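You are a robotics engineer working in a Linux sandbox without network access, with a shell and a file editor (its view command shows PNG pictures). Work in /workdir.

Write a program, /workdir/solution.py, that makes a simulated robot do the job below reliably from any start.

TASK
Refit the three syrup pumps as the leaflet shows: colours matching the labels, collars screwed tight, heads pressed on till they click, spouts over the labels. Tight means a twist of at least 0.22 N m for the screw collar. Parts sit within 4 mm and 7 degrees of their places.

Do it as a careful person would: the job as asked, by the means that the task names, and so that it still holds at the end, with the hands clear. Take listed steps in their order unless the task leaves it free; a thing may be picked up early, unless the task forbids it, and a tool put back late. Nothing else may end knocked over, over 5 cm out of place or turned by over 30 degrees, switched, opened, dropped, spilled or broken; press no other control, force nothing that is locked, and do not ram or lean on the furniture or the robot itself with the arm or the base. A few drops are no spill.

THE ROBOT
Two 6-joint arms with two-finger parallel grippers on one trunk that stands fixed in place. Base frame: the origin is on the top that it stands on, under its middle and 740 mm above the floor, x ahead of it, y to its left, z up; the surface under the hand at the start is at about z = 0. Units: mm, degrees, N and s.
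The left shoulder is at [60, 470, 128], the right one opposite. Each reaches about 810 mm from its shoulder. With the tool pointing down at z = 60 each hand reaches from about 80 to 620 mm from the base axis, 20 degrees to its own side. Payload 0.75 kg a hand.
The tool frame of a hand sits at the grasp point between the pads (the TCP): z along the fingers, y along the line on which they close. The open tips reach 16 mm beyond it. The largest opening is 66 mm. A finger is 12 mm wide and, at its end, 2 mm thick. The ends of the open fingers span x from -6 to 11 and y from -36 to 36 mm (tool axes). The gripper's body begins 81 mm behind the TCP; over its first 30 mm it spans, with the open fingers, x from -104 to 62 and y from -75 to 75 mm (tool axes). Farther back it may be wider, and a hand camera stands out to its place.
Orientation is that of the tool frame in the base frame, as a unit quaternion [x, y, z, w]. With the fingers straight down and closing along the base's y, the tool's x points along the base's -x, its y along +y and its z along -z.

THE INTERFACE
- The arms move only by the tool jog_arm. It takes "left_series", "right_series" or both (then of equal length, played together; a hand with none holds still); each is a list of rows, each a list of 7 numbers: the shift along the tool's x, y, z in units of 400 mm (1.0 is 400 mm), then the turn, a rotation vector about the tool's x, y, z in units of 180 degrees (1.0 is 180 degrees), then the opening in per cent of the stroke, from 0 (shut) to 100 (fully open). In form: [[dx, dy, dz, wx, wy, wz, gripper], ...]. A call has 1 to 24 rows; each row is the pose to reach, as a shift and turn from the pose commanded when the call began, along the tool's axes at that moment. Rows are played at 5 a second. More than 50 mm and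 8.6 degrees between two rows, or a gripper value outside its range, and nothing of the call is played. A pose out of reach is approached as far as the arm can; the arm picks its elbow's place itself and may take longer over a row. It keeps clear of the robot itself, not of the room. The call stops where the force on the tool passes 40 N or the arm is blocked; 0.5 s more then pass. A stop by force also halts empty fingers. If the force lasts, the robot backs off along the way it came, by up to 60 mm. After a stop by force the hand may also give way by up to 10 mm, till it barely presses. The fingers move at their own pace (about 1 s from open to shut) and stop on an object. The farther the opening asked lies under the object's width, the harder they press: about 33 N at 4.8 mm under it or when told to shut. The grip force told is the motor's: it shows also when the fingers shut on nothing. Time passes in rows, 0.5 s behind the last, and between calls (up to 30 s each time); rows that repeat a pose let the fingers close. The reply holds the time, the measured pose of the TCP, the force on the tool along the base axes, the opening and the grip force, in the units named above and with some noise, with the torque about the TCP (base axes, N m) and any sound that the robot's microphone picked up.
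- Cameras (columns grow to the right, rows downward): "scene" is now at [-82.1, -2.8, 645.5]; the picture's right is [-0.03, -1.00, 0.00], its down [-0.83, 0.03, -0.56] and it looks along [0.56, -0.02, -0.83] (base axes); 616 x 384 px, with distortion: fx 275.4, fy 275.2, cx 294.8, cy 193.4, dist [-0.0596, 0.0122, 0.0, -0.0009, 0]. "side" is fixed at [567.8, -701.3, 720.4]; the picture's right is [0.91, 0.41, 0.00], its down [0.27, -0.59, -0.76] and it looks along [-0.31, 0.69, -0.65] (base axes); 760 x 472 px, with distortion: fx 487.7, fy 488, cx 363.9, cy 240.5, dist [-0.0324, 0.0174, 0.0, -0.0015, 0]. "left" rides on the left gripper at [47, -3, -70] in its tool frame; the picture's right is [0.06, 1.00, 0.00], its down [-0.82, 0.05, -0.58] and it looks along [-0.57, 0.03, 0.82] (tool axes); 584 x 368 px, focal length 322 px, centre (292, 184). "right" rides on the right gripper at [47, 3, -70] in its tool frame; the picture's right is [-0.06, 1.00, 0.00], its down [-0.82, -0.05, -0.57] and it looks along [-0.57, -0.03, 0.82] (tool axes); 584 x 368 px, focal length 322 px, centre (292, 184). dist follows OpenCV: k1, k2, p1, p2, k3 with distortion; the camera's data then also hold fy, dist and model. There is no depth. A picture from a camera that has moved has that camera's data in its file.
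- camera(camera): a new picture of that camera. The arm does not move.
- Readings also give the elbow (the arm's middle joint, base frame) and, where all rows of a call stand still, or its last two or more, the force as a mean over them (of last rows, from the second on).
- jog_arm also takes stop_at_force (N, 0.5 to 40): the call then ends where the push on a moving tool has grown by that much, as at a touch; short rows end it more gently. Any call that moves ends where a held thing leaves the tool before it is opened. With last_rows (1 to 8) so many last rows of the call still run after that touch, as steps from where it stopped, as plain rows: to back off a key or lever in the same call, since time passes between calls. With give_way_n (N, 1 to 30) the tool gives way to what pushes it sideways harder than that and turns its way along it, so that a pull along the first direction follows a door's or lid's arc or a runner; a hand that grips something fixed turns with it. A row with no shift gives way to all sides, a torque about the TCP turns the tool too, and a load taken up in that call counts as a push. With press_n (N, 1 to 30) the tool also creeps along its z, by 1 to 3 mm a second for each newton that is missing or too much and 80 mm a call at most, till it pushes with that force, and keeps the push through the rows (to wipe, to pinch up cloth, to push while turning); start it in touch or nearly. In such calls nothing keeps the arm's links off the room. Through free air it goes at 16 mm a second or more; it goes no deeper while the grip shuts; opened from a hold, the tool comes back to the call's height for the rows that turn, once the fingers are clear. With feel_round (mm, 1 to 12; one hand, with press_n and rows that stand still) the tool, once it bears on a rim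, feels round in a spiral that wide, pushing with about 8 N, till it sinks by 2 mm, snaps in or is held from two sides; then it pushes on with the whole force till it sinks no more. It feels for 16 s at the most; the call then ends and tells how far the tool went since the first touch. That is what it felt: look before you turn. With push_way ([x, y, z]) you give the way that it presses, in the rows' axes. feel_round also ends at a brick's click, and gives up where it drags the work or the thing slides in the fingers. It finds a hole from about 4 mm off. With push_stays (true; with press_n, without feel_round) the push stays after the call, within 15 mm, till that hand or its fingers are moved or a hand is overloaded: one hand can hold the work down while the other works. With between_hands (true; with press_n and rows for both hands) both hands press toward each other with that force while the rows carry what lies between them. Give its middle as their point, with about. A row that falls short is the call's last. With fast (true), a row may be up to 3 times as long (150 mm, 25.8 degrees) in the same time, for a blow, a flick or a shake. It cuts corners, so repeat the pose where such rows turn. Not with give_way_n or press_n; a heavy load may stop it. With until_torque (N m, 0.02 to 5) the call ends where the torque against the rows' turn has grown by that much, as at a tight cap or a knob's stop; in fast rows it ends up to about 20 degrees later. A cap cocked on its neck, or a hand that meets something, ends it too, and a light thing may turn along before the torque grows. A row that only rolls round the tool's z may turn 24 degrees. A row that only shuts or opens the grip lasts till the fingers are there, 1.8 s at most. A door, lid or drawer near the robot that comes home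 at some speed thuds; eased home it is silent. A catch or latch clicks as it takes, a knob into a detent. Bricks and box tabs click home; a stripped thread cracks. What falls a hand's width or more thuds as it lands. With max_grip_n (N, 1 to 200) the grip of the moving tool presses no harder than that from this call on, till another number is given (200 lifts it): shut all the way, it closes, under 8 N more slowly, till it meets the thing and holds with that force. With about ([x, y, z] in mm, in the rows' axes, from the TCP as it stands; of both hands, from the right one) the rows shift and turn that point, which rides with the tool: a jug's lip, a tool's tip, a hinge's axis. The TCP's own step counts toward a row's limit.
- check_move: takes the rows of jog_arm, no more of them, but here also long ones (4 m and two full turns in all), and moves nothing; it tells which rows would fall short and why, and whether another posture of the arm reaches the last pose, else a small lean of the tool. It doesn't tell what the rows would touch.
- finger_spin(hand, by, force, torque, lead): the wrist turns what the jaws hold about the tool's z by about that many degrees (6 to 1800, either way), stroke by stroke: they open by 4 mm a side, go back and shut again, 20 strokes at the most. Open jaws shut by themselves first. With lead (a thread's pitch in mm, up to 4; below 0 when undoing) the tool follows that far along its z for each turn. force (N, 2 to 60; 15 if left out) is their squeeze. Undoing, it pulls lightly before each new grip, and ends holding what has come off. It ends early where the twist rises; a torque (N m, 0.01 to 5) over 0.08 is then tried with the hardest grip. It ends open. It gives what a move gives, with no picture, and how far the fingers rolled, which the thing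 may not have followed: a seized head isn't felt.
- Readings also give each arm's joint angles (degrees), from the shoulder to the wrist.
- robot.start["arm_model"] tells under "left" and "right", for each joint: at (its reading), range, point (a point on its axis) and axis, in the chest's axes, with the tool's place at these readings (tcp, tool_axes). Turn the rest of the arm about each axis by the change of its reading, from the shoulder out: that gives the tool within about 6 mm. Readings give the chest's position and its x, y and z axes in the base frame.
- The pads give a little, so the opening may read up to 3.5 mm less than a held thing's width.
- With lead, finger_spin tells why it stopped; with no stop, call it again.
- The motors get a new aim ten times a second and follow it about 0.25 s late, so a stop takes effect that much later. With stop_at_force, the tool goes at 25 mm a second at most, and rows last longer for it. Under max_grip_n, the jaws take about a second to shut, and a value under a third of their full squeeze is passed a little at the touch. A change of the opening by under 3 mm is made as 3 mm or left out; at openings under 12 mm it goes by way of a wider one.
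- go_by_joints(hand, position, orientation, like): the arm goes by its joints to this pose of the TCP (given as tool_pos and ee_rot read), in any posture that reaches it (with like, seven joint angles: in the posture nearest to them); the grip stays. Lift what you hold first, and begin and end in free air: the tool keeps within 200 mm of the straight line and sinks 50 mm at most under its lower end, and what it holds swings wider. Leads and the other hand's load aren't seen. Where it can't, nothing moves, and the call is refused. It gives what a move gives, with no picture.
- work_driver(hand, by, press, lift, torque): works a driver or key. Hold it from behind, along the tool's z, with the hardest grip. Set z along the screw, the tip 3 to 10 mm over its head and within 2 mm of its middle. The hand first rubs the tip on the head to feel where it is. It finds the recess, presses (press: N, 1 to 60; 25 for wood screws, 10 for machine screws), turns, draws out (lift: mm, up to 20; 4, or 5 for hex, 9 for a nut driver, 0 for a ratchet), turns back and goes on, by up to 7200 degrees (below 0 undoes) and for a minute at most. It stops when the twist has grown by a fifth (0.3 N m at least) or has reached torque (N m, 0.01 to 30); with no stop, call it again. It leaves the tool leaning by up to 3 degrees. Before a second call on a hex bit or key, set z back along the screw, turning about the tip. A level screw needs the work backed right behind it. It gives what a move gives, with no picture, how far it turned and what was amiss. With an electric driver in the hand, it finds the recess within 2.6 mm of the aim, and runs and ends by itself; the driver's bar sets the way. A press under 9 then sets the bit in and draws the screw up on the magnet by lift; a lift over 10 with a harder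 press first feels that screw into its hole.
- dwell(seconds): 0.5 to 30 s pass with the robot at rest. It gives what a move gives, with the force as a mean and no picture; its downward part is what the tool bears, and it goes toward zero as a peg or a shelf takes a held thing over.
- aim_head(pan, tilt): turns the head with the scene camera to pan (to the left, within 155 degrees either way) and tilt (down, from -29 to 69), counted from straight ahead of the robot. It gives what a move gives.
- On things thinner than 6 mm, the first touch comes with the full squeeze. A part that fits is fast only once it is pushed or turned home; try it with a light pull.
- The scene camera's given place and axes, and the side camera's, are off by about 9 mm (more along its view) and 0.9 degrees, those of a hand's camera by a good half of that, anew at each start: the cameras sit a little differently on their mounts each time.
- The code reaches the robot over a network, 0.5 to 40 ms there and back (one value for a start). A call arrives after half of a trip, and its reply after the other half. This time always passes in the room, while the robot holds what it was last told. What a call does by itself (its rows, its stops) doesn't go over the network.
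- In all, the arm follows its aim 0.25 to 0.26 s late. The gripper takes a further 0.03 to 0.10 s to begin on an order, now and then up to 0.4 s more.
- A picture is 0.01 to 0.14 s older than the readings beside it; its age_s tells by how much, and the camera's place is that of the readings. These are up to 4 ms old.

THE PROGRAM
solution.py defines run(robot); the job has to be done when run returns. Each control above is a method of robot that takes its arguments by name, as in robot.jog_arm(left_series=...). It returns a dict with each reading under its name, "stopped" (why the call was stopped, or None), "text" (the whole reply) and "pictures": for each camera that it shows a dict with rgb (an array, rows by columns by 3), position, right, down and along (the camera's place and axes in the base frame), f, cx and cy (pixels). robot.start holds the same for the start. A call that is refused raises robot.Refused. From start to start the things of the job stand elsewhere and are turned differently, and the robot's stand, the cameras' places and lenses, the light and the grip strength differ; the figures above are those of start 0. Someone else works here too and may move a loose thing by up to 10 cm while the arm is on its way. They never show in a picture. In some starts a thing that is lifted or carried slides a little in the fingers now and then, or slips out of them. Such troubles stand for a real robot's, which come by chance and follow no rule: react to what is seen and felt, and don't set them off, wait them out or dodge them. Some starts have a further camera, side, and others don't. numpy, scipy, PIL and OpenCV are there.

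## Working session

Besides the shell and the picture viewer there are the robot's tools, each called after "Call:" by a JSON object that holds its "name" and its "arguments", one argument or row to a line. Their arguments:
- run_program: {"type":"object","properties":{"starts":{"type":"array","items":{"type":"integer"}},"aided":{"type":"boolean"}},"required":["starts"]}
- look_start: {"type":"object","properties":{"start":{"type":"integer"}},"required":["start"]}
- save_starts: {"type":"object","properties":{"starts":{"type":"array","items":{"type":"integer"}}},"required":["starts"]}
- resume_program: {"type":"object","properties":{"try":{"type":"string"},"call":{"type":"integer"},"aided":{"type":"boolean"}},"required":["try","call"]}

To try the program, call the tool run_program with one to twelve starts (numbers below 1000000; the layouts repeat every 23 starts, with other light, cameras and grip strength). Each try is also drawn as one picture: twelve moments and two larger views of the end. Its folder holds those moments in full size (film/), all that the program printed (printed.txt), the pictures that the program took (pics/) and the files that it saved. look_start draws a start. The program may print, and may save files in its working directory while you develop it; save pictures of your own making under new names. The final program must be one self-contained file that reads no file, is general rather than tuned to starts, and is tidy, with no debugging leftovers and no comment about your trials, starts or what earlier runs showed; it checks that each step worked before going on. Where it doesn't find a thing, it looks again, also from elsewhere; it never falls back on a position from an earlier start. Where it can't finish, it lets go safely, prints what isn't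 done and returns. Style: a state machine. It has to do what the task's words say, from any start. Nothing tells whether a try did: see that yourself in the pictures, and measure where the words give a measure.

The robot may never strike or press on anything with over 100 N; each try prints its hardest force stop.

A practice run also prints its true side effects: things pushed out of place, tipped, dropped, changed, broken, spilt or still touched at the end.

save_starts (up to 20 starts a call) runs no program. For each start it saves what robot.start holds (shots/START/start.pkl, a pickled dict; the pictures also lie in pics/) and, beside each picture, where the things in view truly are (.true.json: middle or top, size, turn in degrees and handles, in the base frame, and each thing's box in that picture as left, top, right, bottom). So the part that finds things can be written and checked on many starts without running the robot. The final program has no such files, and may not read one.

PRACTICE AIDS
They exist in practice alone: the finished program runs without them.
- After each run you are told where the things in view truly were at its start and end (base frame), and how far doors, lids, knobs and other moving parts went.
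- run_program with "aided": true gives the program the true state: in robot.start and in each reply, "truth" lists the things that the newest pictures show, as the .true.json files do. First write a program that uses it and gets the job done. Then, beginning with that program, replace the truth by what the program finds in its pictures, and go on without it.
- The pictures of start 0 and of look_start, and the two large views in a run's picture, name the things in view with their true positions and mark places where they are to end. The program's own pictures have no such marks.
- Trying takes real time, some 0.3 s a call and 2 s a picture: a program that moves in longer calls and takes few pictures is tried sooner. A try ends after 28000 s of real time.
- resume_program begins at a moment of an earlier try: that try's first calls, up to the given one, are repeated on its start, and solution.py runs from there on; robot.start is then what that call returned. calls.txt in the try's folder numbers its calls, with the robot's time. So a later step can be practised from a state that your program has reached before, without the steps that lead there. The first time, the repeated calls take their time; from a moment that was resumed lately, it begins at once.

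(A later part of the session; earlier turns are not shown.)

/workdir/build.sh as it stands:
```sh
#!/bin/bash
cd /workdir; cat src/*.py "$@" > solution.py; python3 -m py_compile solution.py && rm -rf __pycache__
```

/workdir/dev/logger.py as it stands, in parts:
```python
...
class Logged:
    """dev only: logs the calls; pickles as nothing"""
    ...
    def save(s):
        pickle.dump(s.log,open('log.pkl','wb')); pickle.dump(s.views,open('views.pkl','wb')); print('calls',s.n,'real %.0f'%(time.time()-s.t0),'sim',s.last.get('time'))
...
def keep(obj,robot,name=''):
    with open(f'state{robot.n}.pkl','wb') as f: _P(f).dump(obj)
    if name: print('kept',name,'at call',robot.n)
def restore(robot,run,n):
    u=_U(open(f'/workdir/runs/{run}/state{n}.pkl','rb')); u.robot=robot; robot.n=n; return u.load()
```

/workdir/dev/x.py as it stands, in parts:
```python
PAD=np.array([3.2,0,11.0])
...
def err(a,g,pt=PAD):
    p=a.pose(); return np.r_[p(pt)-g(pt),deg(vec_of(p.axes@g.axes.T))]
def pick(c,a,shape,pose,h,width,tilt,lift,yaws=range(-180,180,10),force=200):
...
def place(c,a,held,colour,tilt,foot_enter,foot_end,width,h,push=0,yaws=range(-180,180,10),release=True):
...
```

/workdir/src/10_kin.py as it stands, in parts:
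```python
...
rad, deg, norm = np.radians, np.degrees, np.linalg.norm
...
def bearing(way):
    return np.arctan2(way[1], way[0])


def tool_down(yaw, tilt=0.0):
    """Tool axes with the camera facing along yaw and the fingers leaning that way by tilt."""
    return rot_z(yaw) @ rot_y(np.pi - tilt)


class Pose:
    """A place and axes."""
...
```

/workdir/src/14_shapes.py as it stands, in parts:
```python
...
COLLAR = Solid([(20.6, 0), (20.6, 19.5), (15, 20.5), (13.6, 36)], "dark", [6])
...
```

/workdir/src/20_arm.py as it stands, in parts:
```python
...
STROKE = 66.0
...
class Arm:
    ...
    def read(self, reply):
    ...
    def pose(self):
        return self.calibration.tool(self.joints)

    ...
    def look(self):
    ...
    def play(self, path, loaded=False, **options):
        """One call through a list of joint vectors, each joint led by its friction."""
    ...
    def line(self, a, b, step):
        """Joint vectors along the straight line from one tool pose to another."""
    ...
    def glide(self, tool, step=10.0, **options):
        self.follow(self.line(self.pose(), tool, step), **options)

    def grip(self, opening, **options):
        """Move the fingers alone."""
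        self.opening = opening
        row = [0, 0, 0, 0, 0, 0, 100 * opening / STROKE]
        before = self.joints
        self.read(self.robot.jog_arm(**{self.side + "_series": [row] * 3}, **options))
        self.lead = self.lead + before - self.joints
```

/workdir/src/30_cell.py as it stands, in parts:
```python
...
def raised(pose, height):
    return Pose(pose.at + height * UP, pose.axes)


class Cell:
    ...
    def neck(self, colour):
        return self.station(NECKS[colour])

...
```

```bash
cd /workdir && cat dev/logger.py dev/x.py dev/t3.py dev/t5.py dev/t6.py dev/lib.py dev/fake.py dev/lay.py dev/mont.py
```

```text
import pickle, time, os, traceback
np.set_printoptions(precision=2,suppress=True,linewidth=200)
class Logged:
    """dev only: logs the calls; pickles as nothing"""
    def __init__(s,r):
        s.r=r; s.start=r.start; s.Refused=r.Refused; s.log=[]; s.t0=time.time(); s.n=0; s.views=[]
    def __getattr__(s,n):
        if n.startswith('__'): raise AttributeError(n)
        def f(**kw):
            rep=getattr(s.r,n)(**kw); s.n+=1; s.last=rep if n!='camera' else s.__dict__.get('last')
            s.log.append((s.n,n,kw,{k:v for k,v in rep.items() if k!='pictures'})); return rep
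        return f
    def __reduce__(s): return (type(None),())
    def save(s):
        pickle.dump(s.log,open('log.pkl','wb')); pickle.dump(s.views,open('views.pkl','wb')); print('calls',s.n,'real %.0f'%(time.time()-s.t0),'sim',s.last.get('time'))
_look=Arm.look
def _logged_look(self,tag=''):
    v=_look(self); self.robot.views.append(dict(n=self.robot.n,side=self.side,rgb=v.rgb,pose=(v.pose.at,v.pose.axes),tool=(v.tool.at,v.tool.axes),gap=self.gap,tag=tag)); return v
Arm.look=_logged_look
import io
class _P(pickle.Pickler):
    def persistent_id(s,o):
        if isinstance(o,Logged): return 'ROBOT'
        if isinstance(o,type) and globals().get(o.__name__) is o and o.__module__==Arm.__module__: return 'G:'+o.__name__
        if isinstance(o,View): return 'NONE'
        if type(o).__name__ in('Solid','Kind','Spring','Boxes','function'):
            for k,v in globals().items():
                if v is o: return 'G:'+k
class _U(pickle.Unpickler):
    def persistent_load(s,p): return s.robot if p=='ROBOT' else None if p=='NONE' else globals()[p[2:]]
def keep(obj,robot,name=''):
    with open(f'state{robot.n}.pkl','wb') as f: _P(f).dump(obj)
    if name: print('kept',name,'at call',robot.n)
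def restore(robot,run,n):
    u=_U(open(f'/workdir/runs/{run}/state{n}.pkl','rb')); u.robot=robot; robot.n=n; return u.load()
PAD=np.array([3.2,0,11.0])
def setup(robot):
    c=restore(robot,'010_start0',64); c.blocks['table']=Block(Pose(),5000,0)
    c.blocks['stand']=Block(Pose([424,305,0],rot_z(rad(-59))),np.array([95,22]),100)
    c.blocks['board']=Block(Pose([96,171,0],rot_z(rad(-97))),np.array([90,55]),13)
    return c
def hold_pose(point,axes): return Pose(np.array(point)-axes@PAD,axes)
def best_axes(c,a,point,tilt,gap,spared=(),lift=40,yaws=range(-180,180,10)):
    def cost(y):
        g=hold_pose(point,tool_down(rad(y),rad(tilt)))
        return sum(c.unease(a,a.solve(p),gap,spared) for p in(g,raised(g,lift),g*Pose([0,0,-40])))
    y=min(yaws,key=cost); print('  yaw',y,'cost %.1f'%cost(y)); return tool_down(rad(y),rad(tilt))
def err(a,g,pt=PAD):
    p=a.pose(); return np.r_[p(pt)-g(pt),deg(vec_of(p.axes@g.axes.T))]
def pick(c,a,shape,pose,h,width,tilt,lift,yaws=range(-180,180,10),force=200):
    axes=best_axes(c,a,pose([0,0,h]),tilt,width+18,lift=lift,yaws=yaws); a.opening=width+18
    c.travel(a,a.solve(hold_pose(pose([0,0,h]),axes)*Pose([0,0,-40])))
    v=a.look('find'); s,pose=scan(v,shape,pose,12,1.5); f=Fit([v],shape,pose,freedom((3,3,1.5),(0,0,5)),(4,3,2)); print('  found %.2f %.2f'%(s,f.quality),f.pose.at); pose=f.pose
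    a.glide(hold_pose(pose([0,0,h]),axes)*Pose([0,0,-15]))
    v2=a.look('near'); f=Fit([v,v2],shape,pose,freedom((3,3,1.5),(0,0,5)),(4,3,2)); print('  near %.2f'%f.quality,f.pose.at); pose=f.pose
    g=hold_pose(pose([0,0,h]),axes); a.glide(g,4); print('  at grasp',err(a,g),a.force)
    a.grip(0,max_grip_n=force); print('  gripped',err(a,g),a.force,a.gap,a.reply[a.side+'_grip_force'])
    held=a.pose().inverse()*pose; a.look('gripped')
    a.glide(raised(g,lift),8); print('  lifted',err(a,raised(g,lift)),a.force,a.gap); a.look('lifted')
    return held,g
def show(c,a,held,tag,P=(235,0,215),h=20,tilt=15):
    b=c.other(a); sg=1 if a.side=='left' else -1
    t=Pose(np.array(P,float),tool_down(rad(-60*sg),rad(tilt))); t=Pose(t.at-t.axes@held([0,0,h]),t.axes)
    c.travel(a,a.solve(t)); a.look('own '+tag)
    for y,tl in((60,70),(100,55)):
        q=c.viewpoint(b,np.array(P,float),170,tool_down(rad(y*sg),rad(tl)))
        if q is not None and c.clearance(b,q,66)>5: c.travel(b,q); b.look('side '+tag)
        else: print('no view',y,q is None)
    c.park(b)
def put_back(c,a,g,lift,width):
    c.travel(a,a.solve(raised(g,lift))); a.glide(g,5); print('  back',err(a,g),a.force); a.grip(width+14); a.glide(g*Pose([0,0,-50]))
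def place(c,a,held,colour,tilt,foot_enter,foot_end,width,h,push=0,yaws=range(-180,180,10),release=True):
    N=c.neck(colour); held.at=held.at-[0,held([0,0,h])[1],0]
    def tool(axes,z): return Pose(N+z*UP-axes@held.at,axes)
    def cost(y): return sum(c.unease(a,a.solve(tool(tool_down(rad(y),rad(tilt)),z)),width+14,(colour,)) for z in(foot_enter+15,foot_end))
    y=min(yaws,key=cost); axes=tool_down(rad(y),rad(tilt)); print('  place yaw',y,'cost %.1f'%cost(y))
    c.travel(a,a.solve(tool(axes,foot_enter+15))); print('  hover',err(a,tool(axes,foot_enter+15),held.at)); a.look('hover')
    a.glide(tool(axes,foot_enter+3),4); print('  mouth',err(a,tool(axes,foot_enter+3),held.at)); a.look('mouth')
    a.play(a.line(a.pose(),tool(axes,foot_end),4),stop_at_force=14); print('  in',err(a,tool(axes,foot_end),held.at),a.force,a.reply['stopped']); a.look('in')
    for k in range(push):
        a.play([a.solve(tool(axes,foot_end-4*(k+1)))]*4,loaded=True); print('  push',4*k+4,err(a,tool(axes,foot_end),held.at),a.force,a.gap)
    if push: a.play([a.solve(tool(axes,foot_end))]*3); print('  eased',err(a,tool(axes,foot_end),held.at),a.force)
    if release:
        a.grip(width+14); print('  open',err(a,tool(axes,foot_end),held.at),a.force)
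        g=raised(tool(axes,foot_end),45); a.glide(g); print('  up',err(a,g)); a.look('after')
    return tool(axes,foot_end)
def run(robot):
    robot=Logged(robot)
    try:
        c=Cell(robot)
        for a in c.arms: c.park(a)
        print(c.find_station(),c.station.at)
        for a in c.arms:
            print(c.calibrate(a),len(a.calibration.sightings),a.calibration.fingers is not None); c.park(a)
        print(c.anchor(),c.station.at,deg(vec_of(c.station.axes)))
        for a in c.arms: print(deg(a.calibration.offsets),(a.calibration.x*CALIBRATION_SPREAD)[6:9],a.calibration.mount.at)
        c.scene_view()
        keep(c,robot,'calibrated')
        c.blocks['stand']=Block(Pose([424,305,0],rot_z(rad(-59))),np.array([95,43]),120)
        c.blocks['board']=Block(Pose([96,171,0],rot_z(rad(-97))),np.array([90,55]),57)
        L,R=c.arms
        for a,tag,P,ds,tl in ((L,'stand',(424,305,60),(260,),(0,30)),(L,'board',(96,171,13),(220,),(0,)),(L,'spring',(126,167,33),(130,),(0,30)),(L,'plunger',(66,175,35),(130,),(0,30)),(R,'collar',(187,-302,18),(135,),(0,35)),(R,'head',(303,-320,12),(135,),(0,35))):
            sb=c.blocks.pop('stand'); bb=c.blocks.pop('board'); Q=[]
            for d in ds:
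              for t in tl:
                for y in range(-180,180,60): Q.append(c.viewpoint(a,np.array(P,float),d,tool_down(rad(y),rad(t))))
            c.blocks['stand']=sb; c.blocks['board']=bb
            Q=[q for q in Q if c.unease(a,q,66,least=8)<8]; Q.sort(key=lambda q:q[5]); print(tag,len(Q))
            for q in Q: c.travel(a,q); a.look(tag)
        for a in c.arms: c.park(a)
    except Exception: traceback.print_exc()
    finally: robot.save()
def run(robot):
    robot=Logged(robot)
    try:
        c=setup(robot); L,R=c.arms; TL=dict(orange=0,green=5,pink=25)
        for col,P in zip(COLOURS,((391,357,12),(421,305,12),(451,253,12))):
            print('barrel',col); held,g=pick(c,L,BARREL_TOP,Pose(P),100.5,21,TL[col],105)
            place(c,L,held,col,TL[col],118,30,21,100,push=3*(col=='orange')); c.blocks[col]=post(c.neck(col),17,138)
        keep(c,robot,'barrels')
        for col,P in zip(COLOURS,((131,227,13),(124,167,13),(117,108,13))):
            print('spring',col); held,g=pick(c,L,SPRING,Pose(P),32,14,TL[col],30)
            place(c,L,held,col,TL[col],138,117,14,32)
        keep(c,robot,'springs')
        for col,P in zip(COLOURS,((64,174,5),(57,114,5),(71,233,5))):
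            print('plunger',col); held,g=pick(c,L,PLUNGERS[col],Pose(P),43,10,TL[col],30)
            place(c,L,held,col,TL[col],138,124,10,43); c.blocks[col]=post(c.neck(col),17,178)
        c.park(L); keep(c,robot,'plungers')
        for col in COLOURS[1:]:
          for y,tl in((40,45),(90,45),(70,10)):
            q=c.viewpoint(R,c.neck(col)+150*UP,150,tool_down(rad(y),rad(tl)))
            if q is not None and c.clearance(R,q,66)>5: c.travel(R,q); R.look('side '+col)
        c.park(R)
    except Exception: traceback.print_exc()
    finally: robot.save()
def brief(r): return ' | '.join(l for l in r['text'].split('\n') if not any(l.startswith(w) for w in('left_','right_','chest','head pan','time')))
def run(robot):
    robot=Logged(robot)
    try:
        c=restore(robot,'012_start0',232); L,R=c.arms
        col='pink'; held,g=pick(c,R,COLLAR,Pose([188,-302,0]),29,29,0,30)
        g=place(c,R,held,col,0,180,125,29,29,release=False); a=R
        for z in(121,118,115,112,109,106):
            a.play([a.solve(raised(g,z-125))]*3,loaded=True); print(' z',z,err(a,raised(g,-125),held.at),a.force,a.gap)
            if a.force[2]>9: break
        a.look('set')
        for k in range(6):
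            r=robot.finger_spin(hand='right',by=180,force=15,torque=0.3,lead=3); a.read(r); print(brief(r)); print(err(a,raised(g,-125),held.at),a.force,r['right_torque'],a.gap,r['time'],r['stopped'],deg(a.joints))
            a.look('spun')
            if k==0: print(r.keys())
            if 'twist' in r['text'] and k>0 and r['stopped']: break
        a.lead=np.zeros(6); a.grip(50); a.glide(raised(g,50)); a.look('after')
    except Exception: traceback.print_exc()
    finally: robot.save()
import glob,pickle,json,sys,time
for _f in sorted(glob.glob('/workdir/src/*.py')): exec(open(_f).read())
from mont import mont
np.set_printoptions(precision=2,suppress=True,linewidth=200)
def draw(view,items,scale=1.0,gamma=0.7):
    im=(255*(view.rgb[:,:,::-1]/255.)**gamma).astype('u1'); im=cv2.resize(im,None,fx=scale,fy=scale,interpolation=cv2.INTER_CUBIC)
    for shape,pose in items:
        for e,t in shape(pose.inverse()(view.pose.at)):
            if len(e):
                for u in view.project(pose(e[:,0])): cv2.circle(im,tuple(np.clip(np.round((u+.5)*scale-.5),-9,9000).astype(int).tolist()),int(scale>2.5),(0,0,255) if t else (0,255,255),-1)
    return im
def crop(im,view,p,scale,w=150,h=None):
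    h=h or w; u=((view.project(np.array(p,float))+.5)*scale).astype(int)
    im=cv2.copyMakeBorder(im,h,h,w,w,cv2.BORDER_CONSTANT); u=np.clip(u,0,[im.shape[1]-2*w,im.shape[0]-2*h])
    return im[u[1]:u[1]+2*h,u[0]:u[0]+2*w]
def joints_of(kin,side,reply):
    coarse = rad(np.array(reply[side + "_joint angles"])[JOINTS]); jac = kin.jacobian(coarse)[:3]
    miss = np.array(reply[side + "_tool_pos"]) - kin.forward(coarse).at
    return coarse + np.linalg.solve(jac.T @ jac + np.eye(6) * 4e4, jac.T @ miss)
def shots(path):
    L=pickle.load(open(path,'rb')); out=[]; last=L[0][2]
    for e in L:
        if e[0]=='camera': out.append((e[1]['camera'],e[2]['pictures'][e[1]['camera']],last))
        else: last=e[2]
    return L[0][2],out
def load_views(run,tag=None):
    out=[]
    for d in pickle.load(open(f'/workdir/runs/{run}/views.pkl','rb')):
        if tag is not None and d['tag']!=tag: continue
        at,ax=d['pose']; v=View(dict(rgb=d['rgb'],position=at,right=ax[:,0],down=ax[:,1],along=ax[:,2],f=322.5,cx=292,cy=184))
        v.tool=Pose(*d['tool']); v.gap=d['gap']; v.n=d['n']; v.tag=d['tag']; v.side=d['side']
        for sg in(1,-1): cv2.fillConvexPoly(v.clear,cv2.convexHull(np.round(v.project(v.tool((FINGER_HULL+[0,v.gap/2,0])*[1,sg,1]))).astype(np.int32)),0)
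        out.append(v)
    return out
from lib import *
class Fake:
    def __init__(s,k): s.start=pickle.load(open(f'/workdir/shots/{k}/start.pkl','rb'))
    def camera(s,camera): return s.start
import json,glob,pickle,numpy as np
LAY=[]
for i in range(23):
    T={}
    for s in (i,i+23):
        for f in glob.glob(f'../shots/{s}/pics/*.true.json'):
            for t in json.load(open(f))['things']: T[(t['name'],tuple(np.round(np.array(t['centre'][:2])/6)))]=t
    LAY.append(list(T.values()))
pickle.dump(LAY,open('lay.pkl','wb'))
print({t['name'] for L in LAY for t in L})
for i,L in enumerate(LAY):
    print(i,len(L),*[f"{t['name'][:7]} {[int(c) for c in t['centre'][:2]]} {int(t['yaw'])} {[int(c) for c in t['size']] if i<2 else ''}|" for t in L if any(w in t['name'] for w in('leaf','stand','board','tray'))])
import cv2, numpy as np, sys
def mont(files, cols, out, scale=1.0, gamma=1.0, labels=None):
    ims=[]
    for i,f in enumerate(files):
        im=cv2.imread(f) if isinstance(f,str) else f
        if gamma!=1: im=(255*(im/255.)**gamma).astype(np.uint8)
        if scale!=1: im=cv2.resize(im,None,fx=scale,fy=scale,interpolation=cv2.INTER_CUBIC if scale>1 else cv2.INTER_AREA)
        im=np.ascontiguousarray(im)
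        if labels: cv2.putText(im,str(labels[i]),(4,16),0,0.55,(0,255,255),1)
        ims.append(im)
    h=max(i.shape[0] for i in ims); w=max(i.shape[1] for i in ims)
    rows=(len(ims)+cols-1)//cols
    M=np.zeros((rows*h,cols*w,3),np.uint8)
    for k,im in enumerate(ims):
        M[k//cols*h:k//cols*h+im.shape[0],k%cols*w:k%cols*w+im.shape[1]]=im
    cv2.imwrite(out,M)
```

```bash
cd /workdir && ls runs/013_start0 runs/013_start0/film && cat runs/013_start0/printed.txt | cut -c1-400 | head -80; cat shots/0/pics/000_scene.true.json 2>/dev/null | head -c 3000; ls shots/0 shots/0/pics
```

```text
runs/013_start0:
calls.txt
film
film.png
log.pkl
pics
printed.txt
solution.py
views.pkl

runs/013_start0/film:
00_88s.png
01_101s.png
02_123s.png
03_138s.png
04_164s.png
05_183s.png
06_216s.png
07_242s.png
08_289s.png
09_325s.png
10_396s.png
11_418s.png
  yaw 50 cost 0.0
  found 0.61 0.77 [ 188.78 -302.54   -1.02]
  near 0.74 [ 188.78 -302.46   -0.98]
  at grasp [ 0.34  0.61 -1.05 -0.13 -0.19  0.04] [ 0.4 -0.1 -0.3]
  gripped [-0.03  0.17 -1.39 -0.29 -0.06  0.14] [1.9 0.  5. ] 29.2 32.9
  lifted [ 0.14  0.32  0.96 -0.03 -0.28  0.11] [ 0.1  0.5 -0.4] 29.2
  place yaw 70 cost 0.0
  hover [-2.5  -0.75 -5.6  -0.38  0.61  0.28]
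  mouth [-0.47  2.01  2.36  0.18  0.18 -0.05]
  in [ 1.51 -0.69 -3.72 -0.18 -0.01 -0.37] [0.5 0.6 0.7] None
 z 121 [  1.18  -1.03 120.25  -0.21   0.02  -0.25] [0.9 0.7 1.1] 29.2
 z 118 [  1.41  -0.52 119.86  -0.02  -0.07  -0.25] [1.5 1.5 1.3] 29.2
 z 115 [  0.59  -0.12 115.06  -0.1    0.06  -0.19] [-0.2  0.   8. ] 29.2
 z 112 [  0.57  -0.09 115.     0.13  -0.17   0.  ] [0.4 0.7 4.4] 29.2
 z 109 [  0.58  -0.09 115.04   0.22  -0.21   0.1 ] [-2.2 -3.3 12.9] 29.2
fingers rolled: 180.0 | strokes: 3
[ -1.26  -3.63 112.23  -1.24   1.05   1.06] [-1.1 -0.1 -0.4] [0.02, -0.01, 0.02] 45.6 325.0 None [64.22 13.91 86.5   1.81 81.99 -5.4 ]
dict_keys(['stopped', 'text', 'time', 'left_tool_pos', 'left_ee_rot', 'left_wrist_force', 'left_mean force', 'left_torque', 'left_finger_gap', 'left_grip_force', 'left_joint angles', 'left_elbow', 'right_tool_pos', 'right_ee_rot', 'right_wrist_force', 'right_mean force', 'right_torque', 'right_finger_gap', 'right_grip_force', 'right_joint angles', 'right_elbow', 'chest position', 'chest axes', 'he
fingers rolled: 180.0 | strokes: 3
[ -1.94  -6.16 109.43  -1.75   1.06   1.76] [-0.3 -0.2  0.2] [0.05, 0.0, 0.03] 46.0 342.9 None [64.28 13.89 87.08  1.59 81.89 -6.  ]
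fingers rolled: 38.0 | strokes: 1 | stopped: the grip shut on nothing
[ -0.59  -3.81 111.26  -1.21   0.35   6.91] [ 0.6  2.2 -0.2] [-0.11, -0.14, 0.01] 28.8 361.0 the grip shut on nothing [ 64.55  13.69  86.98   1.12  81.39 -10.8 ]
fingers rolled: 180.0 | strokes: 3
[ -0.23  -3.23 110.7   -1.29   0.4    7.6 ] [ 1.2 -1.   0.2] [-0.04, 0.01, 0.0] 44.9 378.6 None [ 64.55  13.91  86.77   1.12  81.47 -11.5 ]
fingers rolled: 180.0 | strokes: 3
[ -0.72  -5.13 107.29  -1.48   0.39   7.73] [-0.7 -0.2 -0.3] [0.05, -0.02, 0.01] 44.7 395.5 None [ 64.55  13.8   87.61   1.02  80.91 -11.6 ]
fingers rolled: 180.0 | strokes: 3
[ -0.77  -4.99 106.28  -1.52   0.4    8.88] [-0.6 -0.3 -0.5] [0.07, -0.01, 0.04] 44.7 414.0 None [ 64.59  13.89  87.68   1.    80.79 -12.7 ]
calls 268 real 91 sim 417.7
{"time_s": 0.0, "things": [{"name": "pump barrel", "centre": [393.0, 357.0, 66.0], "size": [30.0, 30.0, 108.0], "yaw": -59.0, "tilt": 0, "foot_top_z": [12.0, 120.0], "box": [138, 158, 161, 187]}, {"name": "pump spring", "centre": [133.0, 227.0, 33.0], "size": [15.0, 14.0, 40.0], "yaw": -97.0, "tilt": 0, "foot_top_z": [13.0, 53.0], "box": [181, 266, 193, 278]}, {"name": "orange plunger", "centre": [66.0, 175.0, 31.0], "size": [16.0, 16.0, 52.0], "yaw": -97.0, "tilt": 0, "foot_top_z": [5.0, 57.0], "box": [201, 298, 213, 309]}, {"name": "pump barrel", "centre": [424.0, 305.0, 66.0], "size": [30.0, 30.0, 108.0], "yaw": -59.0, "tilt": 0, "foot_top_z": [12.0, 120.0], "box": [161, 148, 182, 178]}, {"name": "pump spring", "centre": [126.0, 167.0, 33.0], "size": [15.0, 14.0, 40.0], "yaw": -97.0, "tilt": 0, "foot_top_z": [13.0, 53.0], "box": [207, 268, 219, 280]}, {"name": "green plunger", "centre": [59.0, 115.0, 31.0], "size": [16.0, 16.0, 52.0], "yaw": -97.0, "tilt": 0, "foot_top_z": [5.0, 57.0], "box": [230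, 300, 240, 312]}, {"name": "pump barrel", "centre": [454.0, 253.0, 66.0], "size": [30.0, 30.0, 108.0], "yaw": -59.0, "tilt": 0, "foot_top_z": [12.0, 120.0], "box": [183, 139, 201, 169]}, {"name": "pump spring", "centre": [119.0, 108.0, 33.0], "size": [15.0, 14.0, 40.0], "yaw": -97.0, "tilt": 0, "foot_top_z": [13.0, 53.0], "box": [234, 271, 244, 283]}, {"name": "pink plunger", "centre": [73.0, 234.0, 31.0], "size": [16.0, 16.0, 52.0], "yaw": -97.0, "tilt": 0, "foot_top_z": [5.0, 57.0], "box": [173, 295, 187, 306]}, {"name": "screw collar", "centre": [218.0, -183.0, 18.0], "size": [42.0, 42.0, 36.0], "yaw": 90.0, "tilt": 0, "foot_top_z": [0.0, 36.0], "box": [351, 226, 369, 245]}, {"name": "orange pump head", "centre": [386.0, -273.0, 12.0], "size": [29.0, 65.0, 24.0], "yaw": -115.0, "tilt": 0, "foot_top_z": [0.0, 24.0], "box": [377, 169, 389, 190]}, {"name": "screw collar", "centre": [187.0, -302.0, 18.0], "size": [42.0, 42.0, 36.0], "yaw": 107.0, "tilt": 0, "foot_top_z": [0.0, 36.0], "box": [400, 236, 420, 255]}, {"name": "green pump head", "centre": [351.0, -123.0, 12.0], "size": [29.0, 65.0, 24.0], "yaw": -85.0, "tilt": 0, "foot_top_z": [0.0, 24.0], "box": [325, 181, 335, 194]}, {"name": "screw collar", "centre": [199.0, -422.0, 18.0], "size": [42.0, 42.0, 36.0], "yaw": 125.0, "tilt": 0, "foot_top_z": [0.0, 36.0], "box": [445, 229, 466, 248]}, {"name": "pink pump head", "centre": [287.0, -328.0, 12.0], "size": [29.0, 65.0, 24.0], "yaw": -61.0, "tilt": 0, "foot_top_z": [0.0, 24.0], "box": [399, 198, 419, 220]}, {"name": "drying stand", "centre": [424.0, 305.0, 50.0], "size": [190.0, 85.0, 100.0], "yaw": -59.0, "tilt": 0, "foot_top_z": [0.0, 100.0], "box": [131, 138, 217, 204]}]}shots/0:
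pics
start.pkl

shots/0/pics:
000_left.json
000_left.png
000_left.true.json
000_right.json
000_right.png
000_right.true.json
000_scene.json
000_scene.png
000_scene.true.json
000_side.json
000_side.png
000_side.true.json
```

View /workdir/start0/pics/000_scene.png

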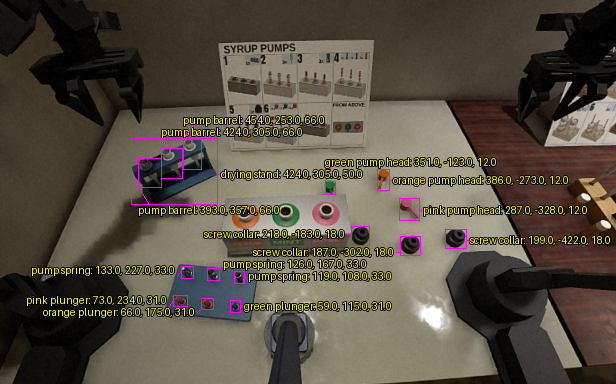

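View /workdir/start0/pics/000_side.png

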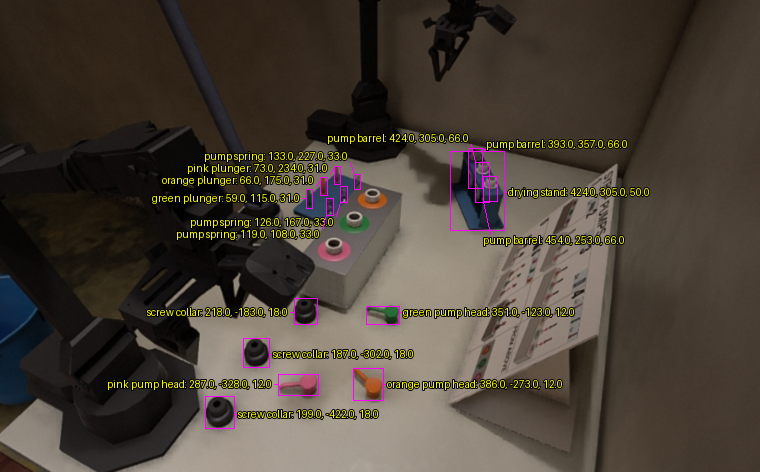

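```bash
cd /workdir && cat > dev/t7.py <<'E'
def brief(r): return ' | '.join(l for l in r['text'].split('\n') if not any(l.startswith(w) for w in('left_','right_','chest','head pan','time')))
def roll(a,by,step=8.0,sink=0.0,**o):
    n=int(np.ceil(abs(by)/step)); rows=[[0,0,sink*(k+1)/n/400,0,0,by*(k+1)/n/180,100*a.opening/STROKE] for k in range(n)]
    a.read(a.robot.jog_arm(**{a.side+'_series':rows+rows[-1:]*min(2,24-n)},**o)); return a.reply
def run(robot):
    global PAD
    robot=Logged(robot)
    try:
        c=restore(robot,'012_start0',232); L,R=c.arms; PAD=np.array([0.8,0,10.])
        col='pink'; held,g=pick(c,R,COLLAR,Pose([188,-302,0]),28,29,0,30)
        g=place(c,R,held,col,0,180,125,29,29,release=False); a=R
        a.play(a.line(a.pose(),raised(g,-16),2),stop_at_force=6); print('set',err(a,raised(g,-125),held.at),a.force,a.reply['stopped'])
        N=c.neck(col)
        def rep(t): print(t,'tcp',a.pose()(PAD*[0,0,1])-N,'j6 %.1f'%deg(a.joints[5]),a.force,a.reply['right_torque'],a.gap,a.reply['time'],brief(a.reply))
        tight=False; total=0
        for k in range(7):
            while deg(a.joints[5])>-160:
                j=deg(a.joints[5]); by=min(170,j+165); r=roll(a,by,sink=by/120,until_torque=0.12); total+=j-deg(a.joints[5]); rep('turn %d'%total)
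                if r['stopped']: tight=True; break
            if tight: break
            a.grip(40); rep('open'); a.look('open')
            roll(a,-165,24); roll(a,-165,24); rep('back')
            t=a.pose(); ax=tool_down(bearing(-t.axes[:,0])); a.lead=np.zeros(6)
            a.grip(0); rep('shut')
        keep(c,robot,'snug')
        for k in range(25):
            roll(a,2); rep('creep %d'%(2*k+2))
        a.lead=np.zeros(6); a.grip(50); a.glide(raised(a.pose(),60)); a.look('after')
    except Exception: traceback.print_exc()
    finally: robot.save()
E
./build.sh dev/logger.py dev/x.py dev/t7.py
```

```text
(no output)
```

Call:
{"name": "resume_program", "arguments": {
  "try": "012_start0",
  "call": 232
}}

```text
start 0: the program ran to its end; ended at 429 s after 162 calls; force stops 2, the hardest at 40 N; side effects: none; picture: runs/014_start0/film.png
truly, at the start (base frame, mm): pump barrel middle [393.0, 357.0, 66.0], turned -59.0 degrees; pump spring middle [133.0, 227.0, 33.0], turned -97.0 degrees; orange plunger middle [66.0, 175.0, 31.0], turned -97.0 degrees; pump barrel middle [424.0, 305.0, 66.0], turned -59.0 degrees; pump spring middle [126.0, 167.0, 33.0], turned -97.0 degrees; green plunger middle [59.0, 115.0, 31.0], turned -97.0 degrees; pump barrel middle [454.0, 253.0, 66.0], turned -59.0 degrees; pump spring middle [119.0, 108.0, 33.0], turned -97.0 degrees; pink plunger middle [73.0, 234.0, 31.0], turned -97.0 degrees; screw collar middle [218.0, -183.0, 18.0], turned 90.0 degrees; orange pump head middle [386.0, -273.0, 12.0], turned -115.0 degrees; screw collar middle [187.0, -302.0, 18.0], turned 107.0 degrees; green pump head middle [351.0, -123.0, 12.0], turned -85.0 degrees; screw collar middle [199.0, -422.0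, 18.0], turned 125.0 degrees; pink pump head middle [287.0, -328.0, 12.0], turned -61.0 degrees; drying stand middle [424.0, 305.0, 50.0], turned -59.0 degrees
truly, at the end (base frame, mm): pump barrel middle [234.0, 79.0, 84.0], turned -91.0 degrees; orange plunger middle [234.0, 79.0, 154.0], turned -66.0 degrees; pump barrel middle [237.0, -11.0, 84.0], turned -107.0 degrees; green plunger middle [237.0, -11.0, 154.0], turned -60.0 degrees; pump barrel middle [238.0, -101.0, 84.0], turned -118.0 degrees; pink plunger middle [238.0, -101.0, 154.0], turned 26.0 degrees; screw collar middle [218.0, -183.0, 18.0], turned 90.0 degrees; orange pump head middle [386.0, -273.0, 12.0], turned -115.0 degrees; screw collar middle [239.0, -101.0, 131.0], turned -94.0 degrees; green pump head middle [351.0, -123.0, 12.0], turned -85.0 degrees; screw collar middle [199.0, -422.0, 18.0], turned 125.0 degrees; pink pump head middle [287.0, -328.0, 12.0], turned -61.0 degrees; syrup station middle [236.0, -11.0, 59.0], turned -88.0 degrees; leaflet middle [620.0, -43.0, 133.0], turned -90.0 degrees; peg board middle [96.0, 173.0, 13.0], turned -97.0 degrees; drying stand middle [423.0, 304.0, 50.0], turned -60.0 degrees
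 so far: 1, the hardest at 40 N
creep 34 tcp [ 33.99 -16.64 154.72] j6 174.8 [-3.5 15.2 22.6] [-1.14, -0.9, 0.3] 26.0 419.0 right joints allow a turn about the tool's z of: [0.0, -350.0] | stops so far: 1, the hardest at 40 N
creep 36 tcp [ 34.   -16.57 154.79] j6 174.8 [-3.7 15.4 24. ] [-1.03, -0.89, 0.26] 26.5 420.2 right joints allow a turn about the tool's z of: [0.0, -350.0] | stops so far: 1, the hardest at 40 N
creep 38 tcp [ 33.86 -16.54 154.87] j6 174.8 [-2.6 18.  25.5] [-1.11, -0.94, 0.31] 26.9 421.3 right joints allow a turn about the tool's z of: [0.0, -350.0] | stops so far: 1, the hardest at 40 N
creep 40 tcp [ 34.17 -16.61 155.09] j6 174.8 [-2.8 19.2 26.7] [-1.13, -0.94, 0.35] 27.5 422.5 right joints allow a turn about the tool's z of: [0.0, -350.0] | stops so far: 1, the hardest at 40 N
creep 42 tcp [ 34.06 -16.66 155.23] j6 174.8 [-3.1 18.5 27.9] [-1.08, -0.91, 0.36] 27.9 423.6 right joints allow a turn about the tool's z of: [0.0, -350.0] | stops so far: 1, the hardest at 40 N
creep 44 tcp [ 33.96 -16.69 155.29] j6 174.8 [-2.9 21.1 30.1] [-1.07, -1.0, 0.36] 28.3 424.8 right joints allow a turn about the tool's z of: [0.0, -350.0] | stops so far: 1, the hardest at 40 N
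creep 46 tcp [ 34.41 -16.67 155.49] j6 174.7 [-3.4 20.1 30.1] [-1.01, -0.92, 0.33] 28.8 425.9 right joints allow a turn about the tool's z of: [0.0, -350.0] | stops so far: 1, the hardest at 40 N
creep 48 tcp [ 34.75 -16.99 155.42] j6 174.7 [-3.4 22.5 31.2] [-1.07, -0.9, 0.33] 29.2 427.1 right joints allow a turn about the tool's z of: [0.0, -350.0] | stops so far: 1, the hardest at 40 N
creep 50 tcp [ 31.74 -16.76 155.79] j6 174.4 [-3.4 -1.3  6.8] [-1.16, -0.86, 0.21] 29.8 428.0 right joints allow a turn about the tool's z of: [0.0, -350.0] | stops so far: 2, the hardest at 40 N | stopped in row 2 (right hand): the force on the tool passed its limit at 40 N (the readings are from after the stop); the commanded pose is now the measured one
Traceback (most recent call last):
  File "solution.py", line 919, in run
    a.lead=np.zeros(6); a.grip(50); a.glide(raised(a.pose(),60)); a.look('after')
                                    ~~~~~~~^^^^^^^^^^^^^^^^^^^^^
  File "solution.py", line 631, in glide
    self.follow(self.line(self.pose(), tool, step), **options)
                ~~~~~~~~~^^^^^^^^^^^^^^^^^^^^^^^^^
  File "solution.py", line 627, in line
    raise Setback(f"the {self.side} arm can't reach")
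<run_path>.Setback: the right arm can't reach
calls 394 real 187 sim 429.3
```

```bash
cd /workdir && cut -c1-260 runs/014_start0/printed.txt | head -60
```

```text
  yaw 50 cost 0.0
  found 0.62 0.78 [ 188.65 -302.58   -0.66]
  near 0.74 [ 188.66 -302.54   -0.54]
  at grasp [ 0.61  1.36 -0.14  0.29 -0.23 -0.16] [ 0.3  0.  -0.3]
  gripped [ 0.92  0.54 -0.97 -0.07 -0.33 -0.3 ] [1.  0.6 3.9] 29.2 32.8
  lifted [-0.41  0.74  1.14  0.33 -0.25  0.04] [ 0.4  0.8 -1.7] 29.2
  place yaw 70 cost 0.0
  hover [-2.04 -0.18 -6.31 -0.77  0.59  0.11]
  mouth [ 0.44  1.44  0.52 -0.09 -0.07  0.36]
  in [ 1.02 -0.05 -2.65 -0.26  0.15  0.14] [ 0.2  0.1 -0.1] None
set [  0.33  -0.28 115.65  -0.32   0.29  -0.07] [-1.5 -0.9 -1. ] stopped in row 6 (right hand): the force on the tool changed by as much as was asked; the commanded pose now lies on the row's line, as far along as the tool got
turn -160 tcp [  0.3   -2.93 141.65] j6 156.5 [-2.9 -5.6  5.9] [-0.2, 0.19, 0.09] 29.2 309.5 right joints allow a turn about the tool's z of: [10.0, -330.0]
turn -179 tcp [ -0.51  -2.78 141.56] j6 175.2 [-2.4 -5.6  5. ] [-0.05, 0.18, 0.08] 29.2 310.6 right hand out of reach, approached as far as the arm can: row 3 (row 3: joint 6 at its end (1 is at the shoulder); short by 2.0 mm and 4.0 degrees) | right joints al
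turn -179 tcp [ -0.49  -2.76 141.55] j6 175.3 [-2.8 -6.   3.9] [-0.16, 0.13, 0.03] 29.2 311.4 right hand out of reach, approached as far as the arm can: row 1 (row 1: joint 6 at its end (1 is at the shoulder); short by 1.0 mm and 8.0 degrees) | right joints al
turn -179 tcp [ -0.5   -2.66 141.54] j6 175.3 [-3.2 -5.3  5.9] [-0.29, -0.15, 0.04] 29.2 312.1 right hand out of reach, approached as far as the arm can: row 1 (row 1: joint 6 at its end (1 is at the shoulder); short by 1.0 mm and 8.0 degrees) | right joints a
turn -179 tcp [ -0.42  -2.58 141.51] j6 175.3 [-3.9 -5.9  5.2] [-0.29, -0.19, 0.04] 29.2 312.9 right hand out of reach, approached as far as the arm can: row 1 (row 1: joint 6 at its end (1 is at the shoulder); short by 1.0 mm and 8.0 degrees) | right joints a
turn -179 tcp [ -0.44  -2.57 141.49] j6 175.3 [-3.3 -3.1 -0.2] [-0.23, -0.34, 0.04] 29.2 313.6 right hand out of reach, approached as far as the arm can: row 1 (row 1: joint 6 at its end (1 is at the shoulder); short by 1.0 mm and 8.0 degrees) | right joints a
turn -179 tcp [ -0.46  -2.47 141.48] j6 175.3 [-4.8 -3.8 -0.3] [-0.27, -0.3, 0.06] 29.2 314.5 right hand out of reach, approached as far as the arm can: row 1 (row 1: joint 6 at its end (1 is at the shoulder); short by 1.0 mm and 8.0 degrees) | right joints al
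turn -179 tcp [ -0.46  -2.48 141.4 ] j6 175.3 [-4.2 -4.2  1.6] [-0.27, -0.21, 0.03] 29.2 315.2 right hand out of reach, approached as far as the arm can: row 1 (row 1: joint 6 at its end (1 is at the shoulder); short by 1.0 mm and 8.0 degrees) | right joints a
turn -179 tcp [ -0.37  -2.51 141.38] j6 175.3 [-4.  -3.   0.7] [-0.29, -0.32, 0.07] 29.2 316.0 right hand out of reach, approached as far as the arm can: row 1 (row 1: joint 6 at its end (1 is at the shoulder); short by 1.0 mm and 8.0 degrees) | right joints a
turn -179 tcp [ -0.43  -2.48 141.37] j6 175.3 [-5.7 -3.7  3. ] [-0.3, -0.29, 0.03] 29.2 316.7 right hand out of reach, approached as far as the arm can: row 1 (row 1: joint 6 at its end (1 is at the shoulder); short by 1.0 mm and 8.0 degrees) | right joints al
turn -179 tcp [ -0.4   -2.4  141.36] j6 175.3 [-5.3 -4.4  4.5] [-0.3, -0.23, 0.07] 29.4 317.5 right hand out of reach, approached as far as the arm can: row 1 (row 1: joint 6 at its end (1 is at the shoulder); short by 1.0 mm and 8.0 degrees) | right joints al
turn -179 tcp [ -0.4   -2.39 141.2 ] j6 175.3 [-5.3 -4.5  5.9] [-0.29, -0.19, -0.01] 29.4 318.2 right hand out of reach, approached as far as the arm can: row 1 (row 1: joint 6 at its end (1 is at the shoulder); short by 1.0 mm and 7.0 degrees) | right joints 
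turn -179 tcp [ -0.4   -2.33 141.28] j6 175.3 [-5.5 -3.5  4.8] [-0.3, -0.27, 0.12] 29.4 319.0 right hand out of reach, approached as far as the arm can: row 1 (row 1: joint 6 at its end (1 is at the shoulder); short by 1.0 mm and 8.0 degrees) | right joints al
turn -179 tcp [ -0.06  -2.17 141.05] j6 175.3 [-6.4 -3.7  4.8] [-0.31, -0.26, 0.07] 29.4 319.7 right hand out of reach, approached as far as the arm can: row 1 (row 1: joint 6 at its end (1 is at the shoulder); short by 1.0 mm and 8.0 degrees) | right joints a
turn -179 tcp [ -0.03  -2.08 140.88] j6 175.3 [-5.8 -3.   5.2] [-0.33, -0.27, 0.08] 29.4 320.5 right hand out of reach, approached as far as the arm can: row 1 (row 1: joint 6 at its end (1 is at the shoulder); short by 1.0 mm and 8.0 degrees) | right joints a
turn -179 tcp [  0.01  -2.1  140.87] j6 175.3 [-7.  -3.8  1.9] [-0.2, -0.41, 0.06] 29.4 321.2 right hand out of reach, approached as far as the arm can: row 1 (row 1: joint 6 at its end (1 is at the shoulder); short by 1.0 mm and 7.0 degrees) | right joints al
turn -179 tcp [ -0.06  -2.07 140.87] j6 175.3 [-4.8 -1.3  2.7] [-0.26, -0.39, 0.04] 29.4 322.0 right hand out of reach, approached as far as the arm can: row 1 (row 1: joint 6 at its end (1 is at the shoulder); short by 1.0 mm and 8.0 degrees) | right joints a
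turn -179 tcp [  0.01  -1.94 140.85] j6 175.3 [-6.7 -1.8  1.9] [-0.29, -0.42, 0.08] 29.4 322.7 right hand out of reach, approached as far as the arm can: row 1 (row 1: joint 6 at its end (1 is at the shoulder); short by 1.0 mm and 8.0 degrees) | right joints a
turn -179 tcp [  0.17  -1.95 141.  ] j6 175.3 [-7.7 -1.8  1.6] [-0.24, -0.49, 0.05] 29.6 323.5 right hand out of reach, approached as far as the arm can: row 1 (row 1: joint 6 at its end (1 is at the shoulder); short by 1.0 mm and 8.0 degrees) | right joints a
turn -179 tcp [  0.29  -1.9  141.  ] j6 175.3 [-6.2 -1.7  3.6] [-0.32, -0.49, 0.04] 29.6 324.2 right hand out of reach, approached as far as the arm can: row 1 (row 1: joint 6 at its end (1 is at the shoulder); short by 1.0 mm and 7.0 degrees) | right joints a
turn -179 tcp [  0.34  -2.26 141.18] j6 175.3 [-7.8 -1.2  6.6] [-0.34, -0.51, 0.07] 29.6 325.0 right hand out of reach, approached as far as the arm can: row 1 (row 1: joint 6 at its end (1 is at the shoulder); short by 1.0 mm and 8.0 degrees) | right joints a
turn -179 tcp [  0.69  -2.28 141.26] j6 175.3 [-7.7 -0.7  5.6] [-0.35, -0.46, 0.08] 29.6 325.7 right hand out of reach, approached as far as the arm can: row 1 (row 1: joint 6 at its end (1 is at the shoulder); short by 1.0 mm and 8.0 degrees) | right joints a
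turn -179 tcp [  1.39  -2.11 141.55] j6 175.3 [-7.4 -0.2  6.6] [-0.34, -0.44, 0.02] 29.6 326.5 right hand out of reach, approached as far as the arm can: row 1 (row 1: joint 6 at its end (1 is at the shoulder); short by 1.0 mm and 7.0 degrees) | right joints a
turn -179 tcp [  1.39  -2.11 141.55] j6 175.3 [-8.1 -0.2  4. ] [-0.31, -0.53, 0.04] 29.6 327.2 right hand out of reach, approached as far as the arm can: row 1 (row 1: joint 6 at its end (1 is at the shoulder); short by 1.0 mm and 8.0 degrees) | right joints a
turn -179 tcp [  1.8   -2.15 141.72] j6 175.3 [-7.5  1.1  6.1] [-0.34, -0.53, 0.07] 29.6 327.9 right hand out of reach, approached as far as the arm can: row 1 (row 1: joint 6 at its end (1 is at the shoulder); short by 1.0 mm and 8.0 degrees) | right joints a
turn -179 tcp [  1.78  -1.94 141.7 ] j6 175.3 [-7.   0.8  4.1] [-0.29, -0.48, 0.08] 29.6 328.7 right hand out of reach, approached as far as the arm can: row 1 (row 1: joint 6 at its end (1 is at the shoulder); short by 1.0 mm and 7.0 degrees) | right joints a
turn -179 tcp [  2.46  -2.24 141.69] j6 175.3 [-8.4  0.6  6. ] [-0.31, -0.48, 0.06] 29.6 329.4 right hand out of reach, approached as far as the arm can: row 1 (row 1: joint 6 at its end (1 is at the shoulder); short by 1.0 mm and 7.0 degrees) | right joints a
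turn -179 tcp [  2.86  -2.23 141.87] j6 175.3 [-8.   1.8  6. ] [-0.35, -0.46, 0.05] 29.6 330.2 right hand out of reach, approached as far as the arm can: row 1 (row 1: joint 6 at its end (1 is at the shoulder); short by 1.0 mm and 7.0 degrees) | right joints a
turn -179 tcp [  3.64  -2.16 142.2 ] j6 175.3 [-7.5  2.3  7.8] [-0.35, -0.43, 0.09] 29.6 331.0 right hand out of reach, approached as far as the arm can: row 1 (row 1: joint 6 at its end (1 is at the shoulder); short by 1.0 mm and 7.0 degrees) | right joints a
turn -179 tcp [  4.42  -2.   142.56] j6 175.3 [-7.9  2.4  7.9] [-0.37, -0.48, 0.0] 29.6 331.7 right hand out of reach, approached as far as the arm can: row 1 (row 1: joint 6 at its end (1 is at the shoulder); short by 1.0 mm and 7.0 degrees) | right joints al
turn -179 tcp [  4.68  -1.92 142.63] j6 175.3 [-7.6  3.2  6.3] [-0.35, -0.52, 0.06] 29.6 332.4 right hand out of reach, approached as far as the arm can: row 1 (row 1: joint 6 at its end (1 is at the shoulder); short by 1.0 mm and 7.0 degrees) | right joints a
turn -179 tcp [  4.8   -1.94 142.62] j6 175.3 [-6.7  2.7  8.4] [-0.36, -0.48, 0.08] 29.6 333.2 right hand out of reach, approached as far as the arm can: row 1 (row 1: joint 6 at its end (1 is at the shoulder); short by 1.0 mm and 7.0 degrees) | right joints a
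turn -179 tcp [  5.03  -2.02 142.62] j6 175.3 [-7.5  2.7  7.7] [-0.31, -0.49, 0.03] 29.6 333.9 right hand out of reach, approached as far as the arm can: row 1 (row 1: joint 6 at its end (1 is at the shoulder); short by 1.0 mm and 7.0 degrees) | right joints a
turn -179 tcp [  5.75  -2.04 142.54] j6 175.2 [-6.8  5.   7.5] [-0.34, -0.49, 0.06] 29.6 334.7 right hand out of reach, approached as far as the arm can: row 1 (row 1: joint 6 at its end (1 is at the shoulder); short by 1.0 mm and 7.0 degrees) | right joints a
turn -179 tcp [  5.86  -2.11 142.74] j6 175.2 [-7.7  3.3  4.7] [-0.22, -0.48, 0.06] 29.6 335.4 right hand out of reach, approached as far as the arm can: row 1 (row 1: joint 6 at its end (1 is at the shoulder); short by 1.0 mm and 7.0 degrees) | right joints a
turn -179 tcp [  6.05  -2.17 142.74] j6 175.2 [-8.3  4.4  7.9] [-0.29, -0.52, 0.06] 29.6 336.2 right hand out of reach, approached as far as the arm can: row 1 (row 1: joint 6 at its end (1 is at the shoulder); short by 1.0 mm and 7.0 degrees) | right joints a
turn -179 tcp [  6.34  -2.1  143.01] j6 175.2 [-7.4  4.3  7.6] [-0.35, -0.49, 0.12] 29.6 336.9 right hand out of reach, approached as far as the arm can: row 1 (row 1: joint 6 at its end (1 is at the shoulder); short by 1.0 mm and 7.0 degrees) | right joints a
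turn -179 tcp [  7.58  -2.17 143.1 ] j6 175.2 [-7.6  5.6  7.4] [-0.3, -0.45, 0.12] 29.6 337.7 right hand out of reach, approached as far as the arm can: row 1 (row 1: joint 6 at its end (1 is at the shoulder); short by 1.0 mm and 7.0 degrees) | right joints al
turn -179 tcp [  8.04  -2.05 143.18] j6 175.2 [-7.2  5.4  8.6] [-0.32, -0.5, 0.11] 29.6 338.4 right hand out of reach, approached as far as the arm can: row 1 (row 1: joint 6 at its end (1 is at the shoulder); short by 1.0 mm and 7.0 degrees) | right joints al
turn -179 tcp [  8.65  -2.14 143.36] j6 175.2 [-6.8  7.7  6.7] [-0.41, -0.67, 0.05] 29.6 339.2 right hand out of reach, approached as far as the arm can: row 1 (row 1: joint 6 at its end (1 is at the shoulder); short by 1.0 mm and 7.0 degrees) | right joints a
turn -179 tcp [  8.86  -2.16 143.45] j6 175.2 [-7.4  7.3  8.3] [-0.29, -0.48, 0.1] 29.6 339.9 right hand out of reach, approached as far as the arm can: row 1 (row 1: joint 6 at its end (1 is at the shoulder); short by 1.0 mm and 7.0 degrees) | right joints al
turn -179 tcp [  9.79  -2.21 143.7 ] j6 175.2 [-7.2  7.8  5. ] [-0.38, -0.63, 0.06] 29.6 340.7 right hand out of reach, approached as far as the arm can: row 1 (row 1: joint 6 at its end (1 is at the shoulder); short by 1.0 mm and 7.0 degrees) | right joints a
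turn -179 tcp [ 10.03  -2.19 143.81] j6 175.2 [-7.   7.9  8.8] [-0.33, -0.47, 0.01] 29.6 341.4 right hand out of reach, approached as far as the arm can: row 1 (row 1: joint 6 at its end (1 is at the shoulder); short by 1.0 mm and 7.0 degrees) | right joints a
turn -179 tcp [ 10.24  -2.21 143.82] j6 175.2 [-6.9 10.   4.3] [-0.37, -0.64, 0.02] 29.6 342.2 right hand out of reach, approached as far as the arm can: row 1 (row 1: joint 6 at its end (1 is at the shoulder); short by 1.0 mm and 7.0 degrees) | right joints a
turn -179 tcp [ 10.65  -2.26 144.  ] j6 175.2 [-5.8 10.9  5.2] [-0.34, -0.65, 0.13] 29.6 342.9 right hand out of reach, approached as far as the arm can: row 1 (row 1: joint 6 at its end (1 is at the shoulder); short by 1.0 mm and 7.0 degrees) | right joints a
turn -179 tcp [ 10.77  -2.3  144.  ] j6 175.2 [-6.9  8.5  6.7] [-0.23, -0.64, 0.1] 29.6 343.7 right hand out of reach, approached as far as the arm can: row 1 (row 1: joint 6 at its end (1 is at the shoulder); short by 1.0 mm and 7.0 degrees) | right joints al
turn -179 tcp [ 11.46  -2.33 144.33] j6 175.2 [-7.1 10.1  8.1] [-0.34, -0.61, 0.07] 29.6 344.4 right hand out of reach, approached as far as the arm can: row 1 (row 1: joint 6 at its end (1 is at the shoulder); short by 1.0 mm and 7.0 degrees) | right joints a
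turn -179 tcp [ 12.46  -2.35 144.34] j6 175.2 [-7.   9.4  9.7] [-0.35, -0.56, 0.09] 29.6 345.2 right hand out of reach, approached as far as the arm can: row 1 (row 1: joint 6 at its end (1 is at the shoulder); short by 1.0 mm and 7.0 degrees) | right joints a
turn -179 tcp [ 12.64  -2.43 144.54] j6 175.2 [-6.8 10.8 10. ] [-0.39, -0.53, 0.06] 29.6 345.9 right hand out of reach, approached as far as the arm can: row 1 (row 1: joint 6 at its end (1 is at the shoulder); short by 1.0 mm and 7.0 degrees) | right joints a
```

```bash
cd /workdir
cat > dev/t7.py <<'E'
def brief(r): return ' | '.join(l for l in r['text'].split('\n') if not any(l.startswith(w) for w in('left_','right_','chest','head pan','time','right joints allow','left joints allow')))
def roll(a,by,step=8.0,sink=0.0,**o):
    n=int(np.ceil(abs(by)/step)); rows=[[0,0,sink*(k+1)/n/400,0,0,by*(k+1)/n/180,100*a.opening/STROKE] for k in range(n)]
    a.read(a.robot.jog_arm(**{a.side+'_series':rows+rows[-1:]*min(2,24-n)},**o)); return a.reply
def run(robot):
    global PAD
    robot=Logged(robot)
    try:
        c=restore(robot,'012_start0',232); L,R=c.arms; PAD=np.array([0.8,0,10.])
        col='pink'; held,g=pick(c,R,COLLAR,Pose([188,-302,0]),28,29,0,30)
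        g=place(c,R,held,col,0,180,125,29,29,release=False); a=R
        a.play(a.line(a.pose(),raised(g,-16),2),stop_at_force=6); print('set',err(a,raised(g,-125),held.at),a.force,a.reply['stopped'])
        N=c.neck(col); J=lambda:deg(a.joints[5]*a.kin.signs[5])
        def rep(t): print(t,'tcp',a.pose()(PAD*[0,0,1])-N,'j6 %.1f'%J(),a.force,a.reply['right_torque'],a.gap,a.reply['time'],brief(a.reply))
        tight=False; total=0
        for k in range(6):
            for _ in range(2):
                j=J(); by=min(165,165-j)
                if by<5: break
                r=roll(a,by,sink=by/120,until_torque=0.12); total+=J()-j; rep('turn %d'%total)
                if r['stopped']: tight=True; break
            if tight: break
            a.grip(40); rep('open'); a.look('open')
            roll(a,-165-J(),24); rep('back')
            a.grip(0); rep('shut')
        keep(c,robot,'snug')
        for k in range(25):
            if J()>165: break
            roll(a,2); rep('creep %d'%(2*k+2))
        a.lead=np.zeros(6); a.grip(50); a.glide(raised(a.pose(),60)); a.look('after')
    except Exception: traceback.print_exc()
    finally: robot.save()
E
./build.sh dev/logger.py dev/x.py dev/t7.py
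```

```text
(no output)
```

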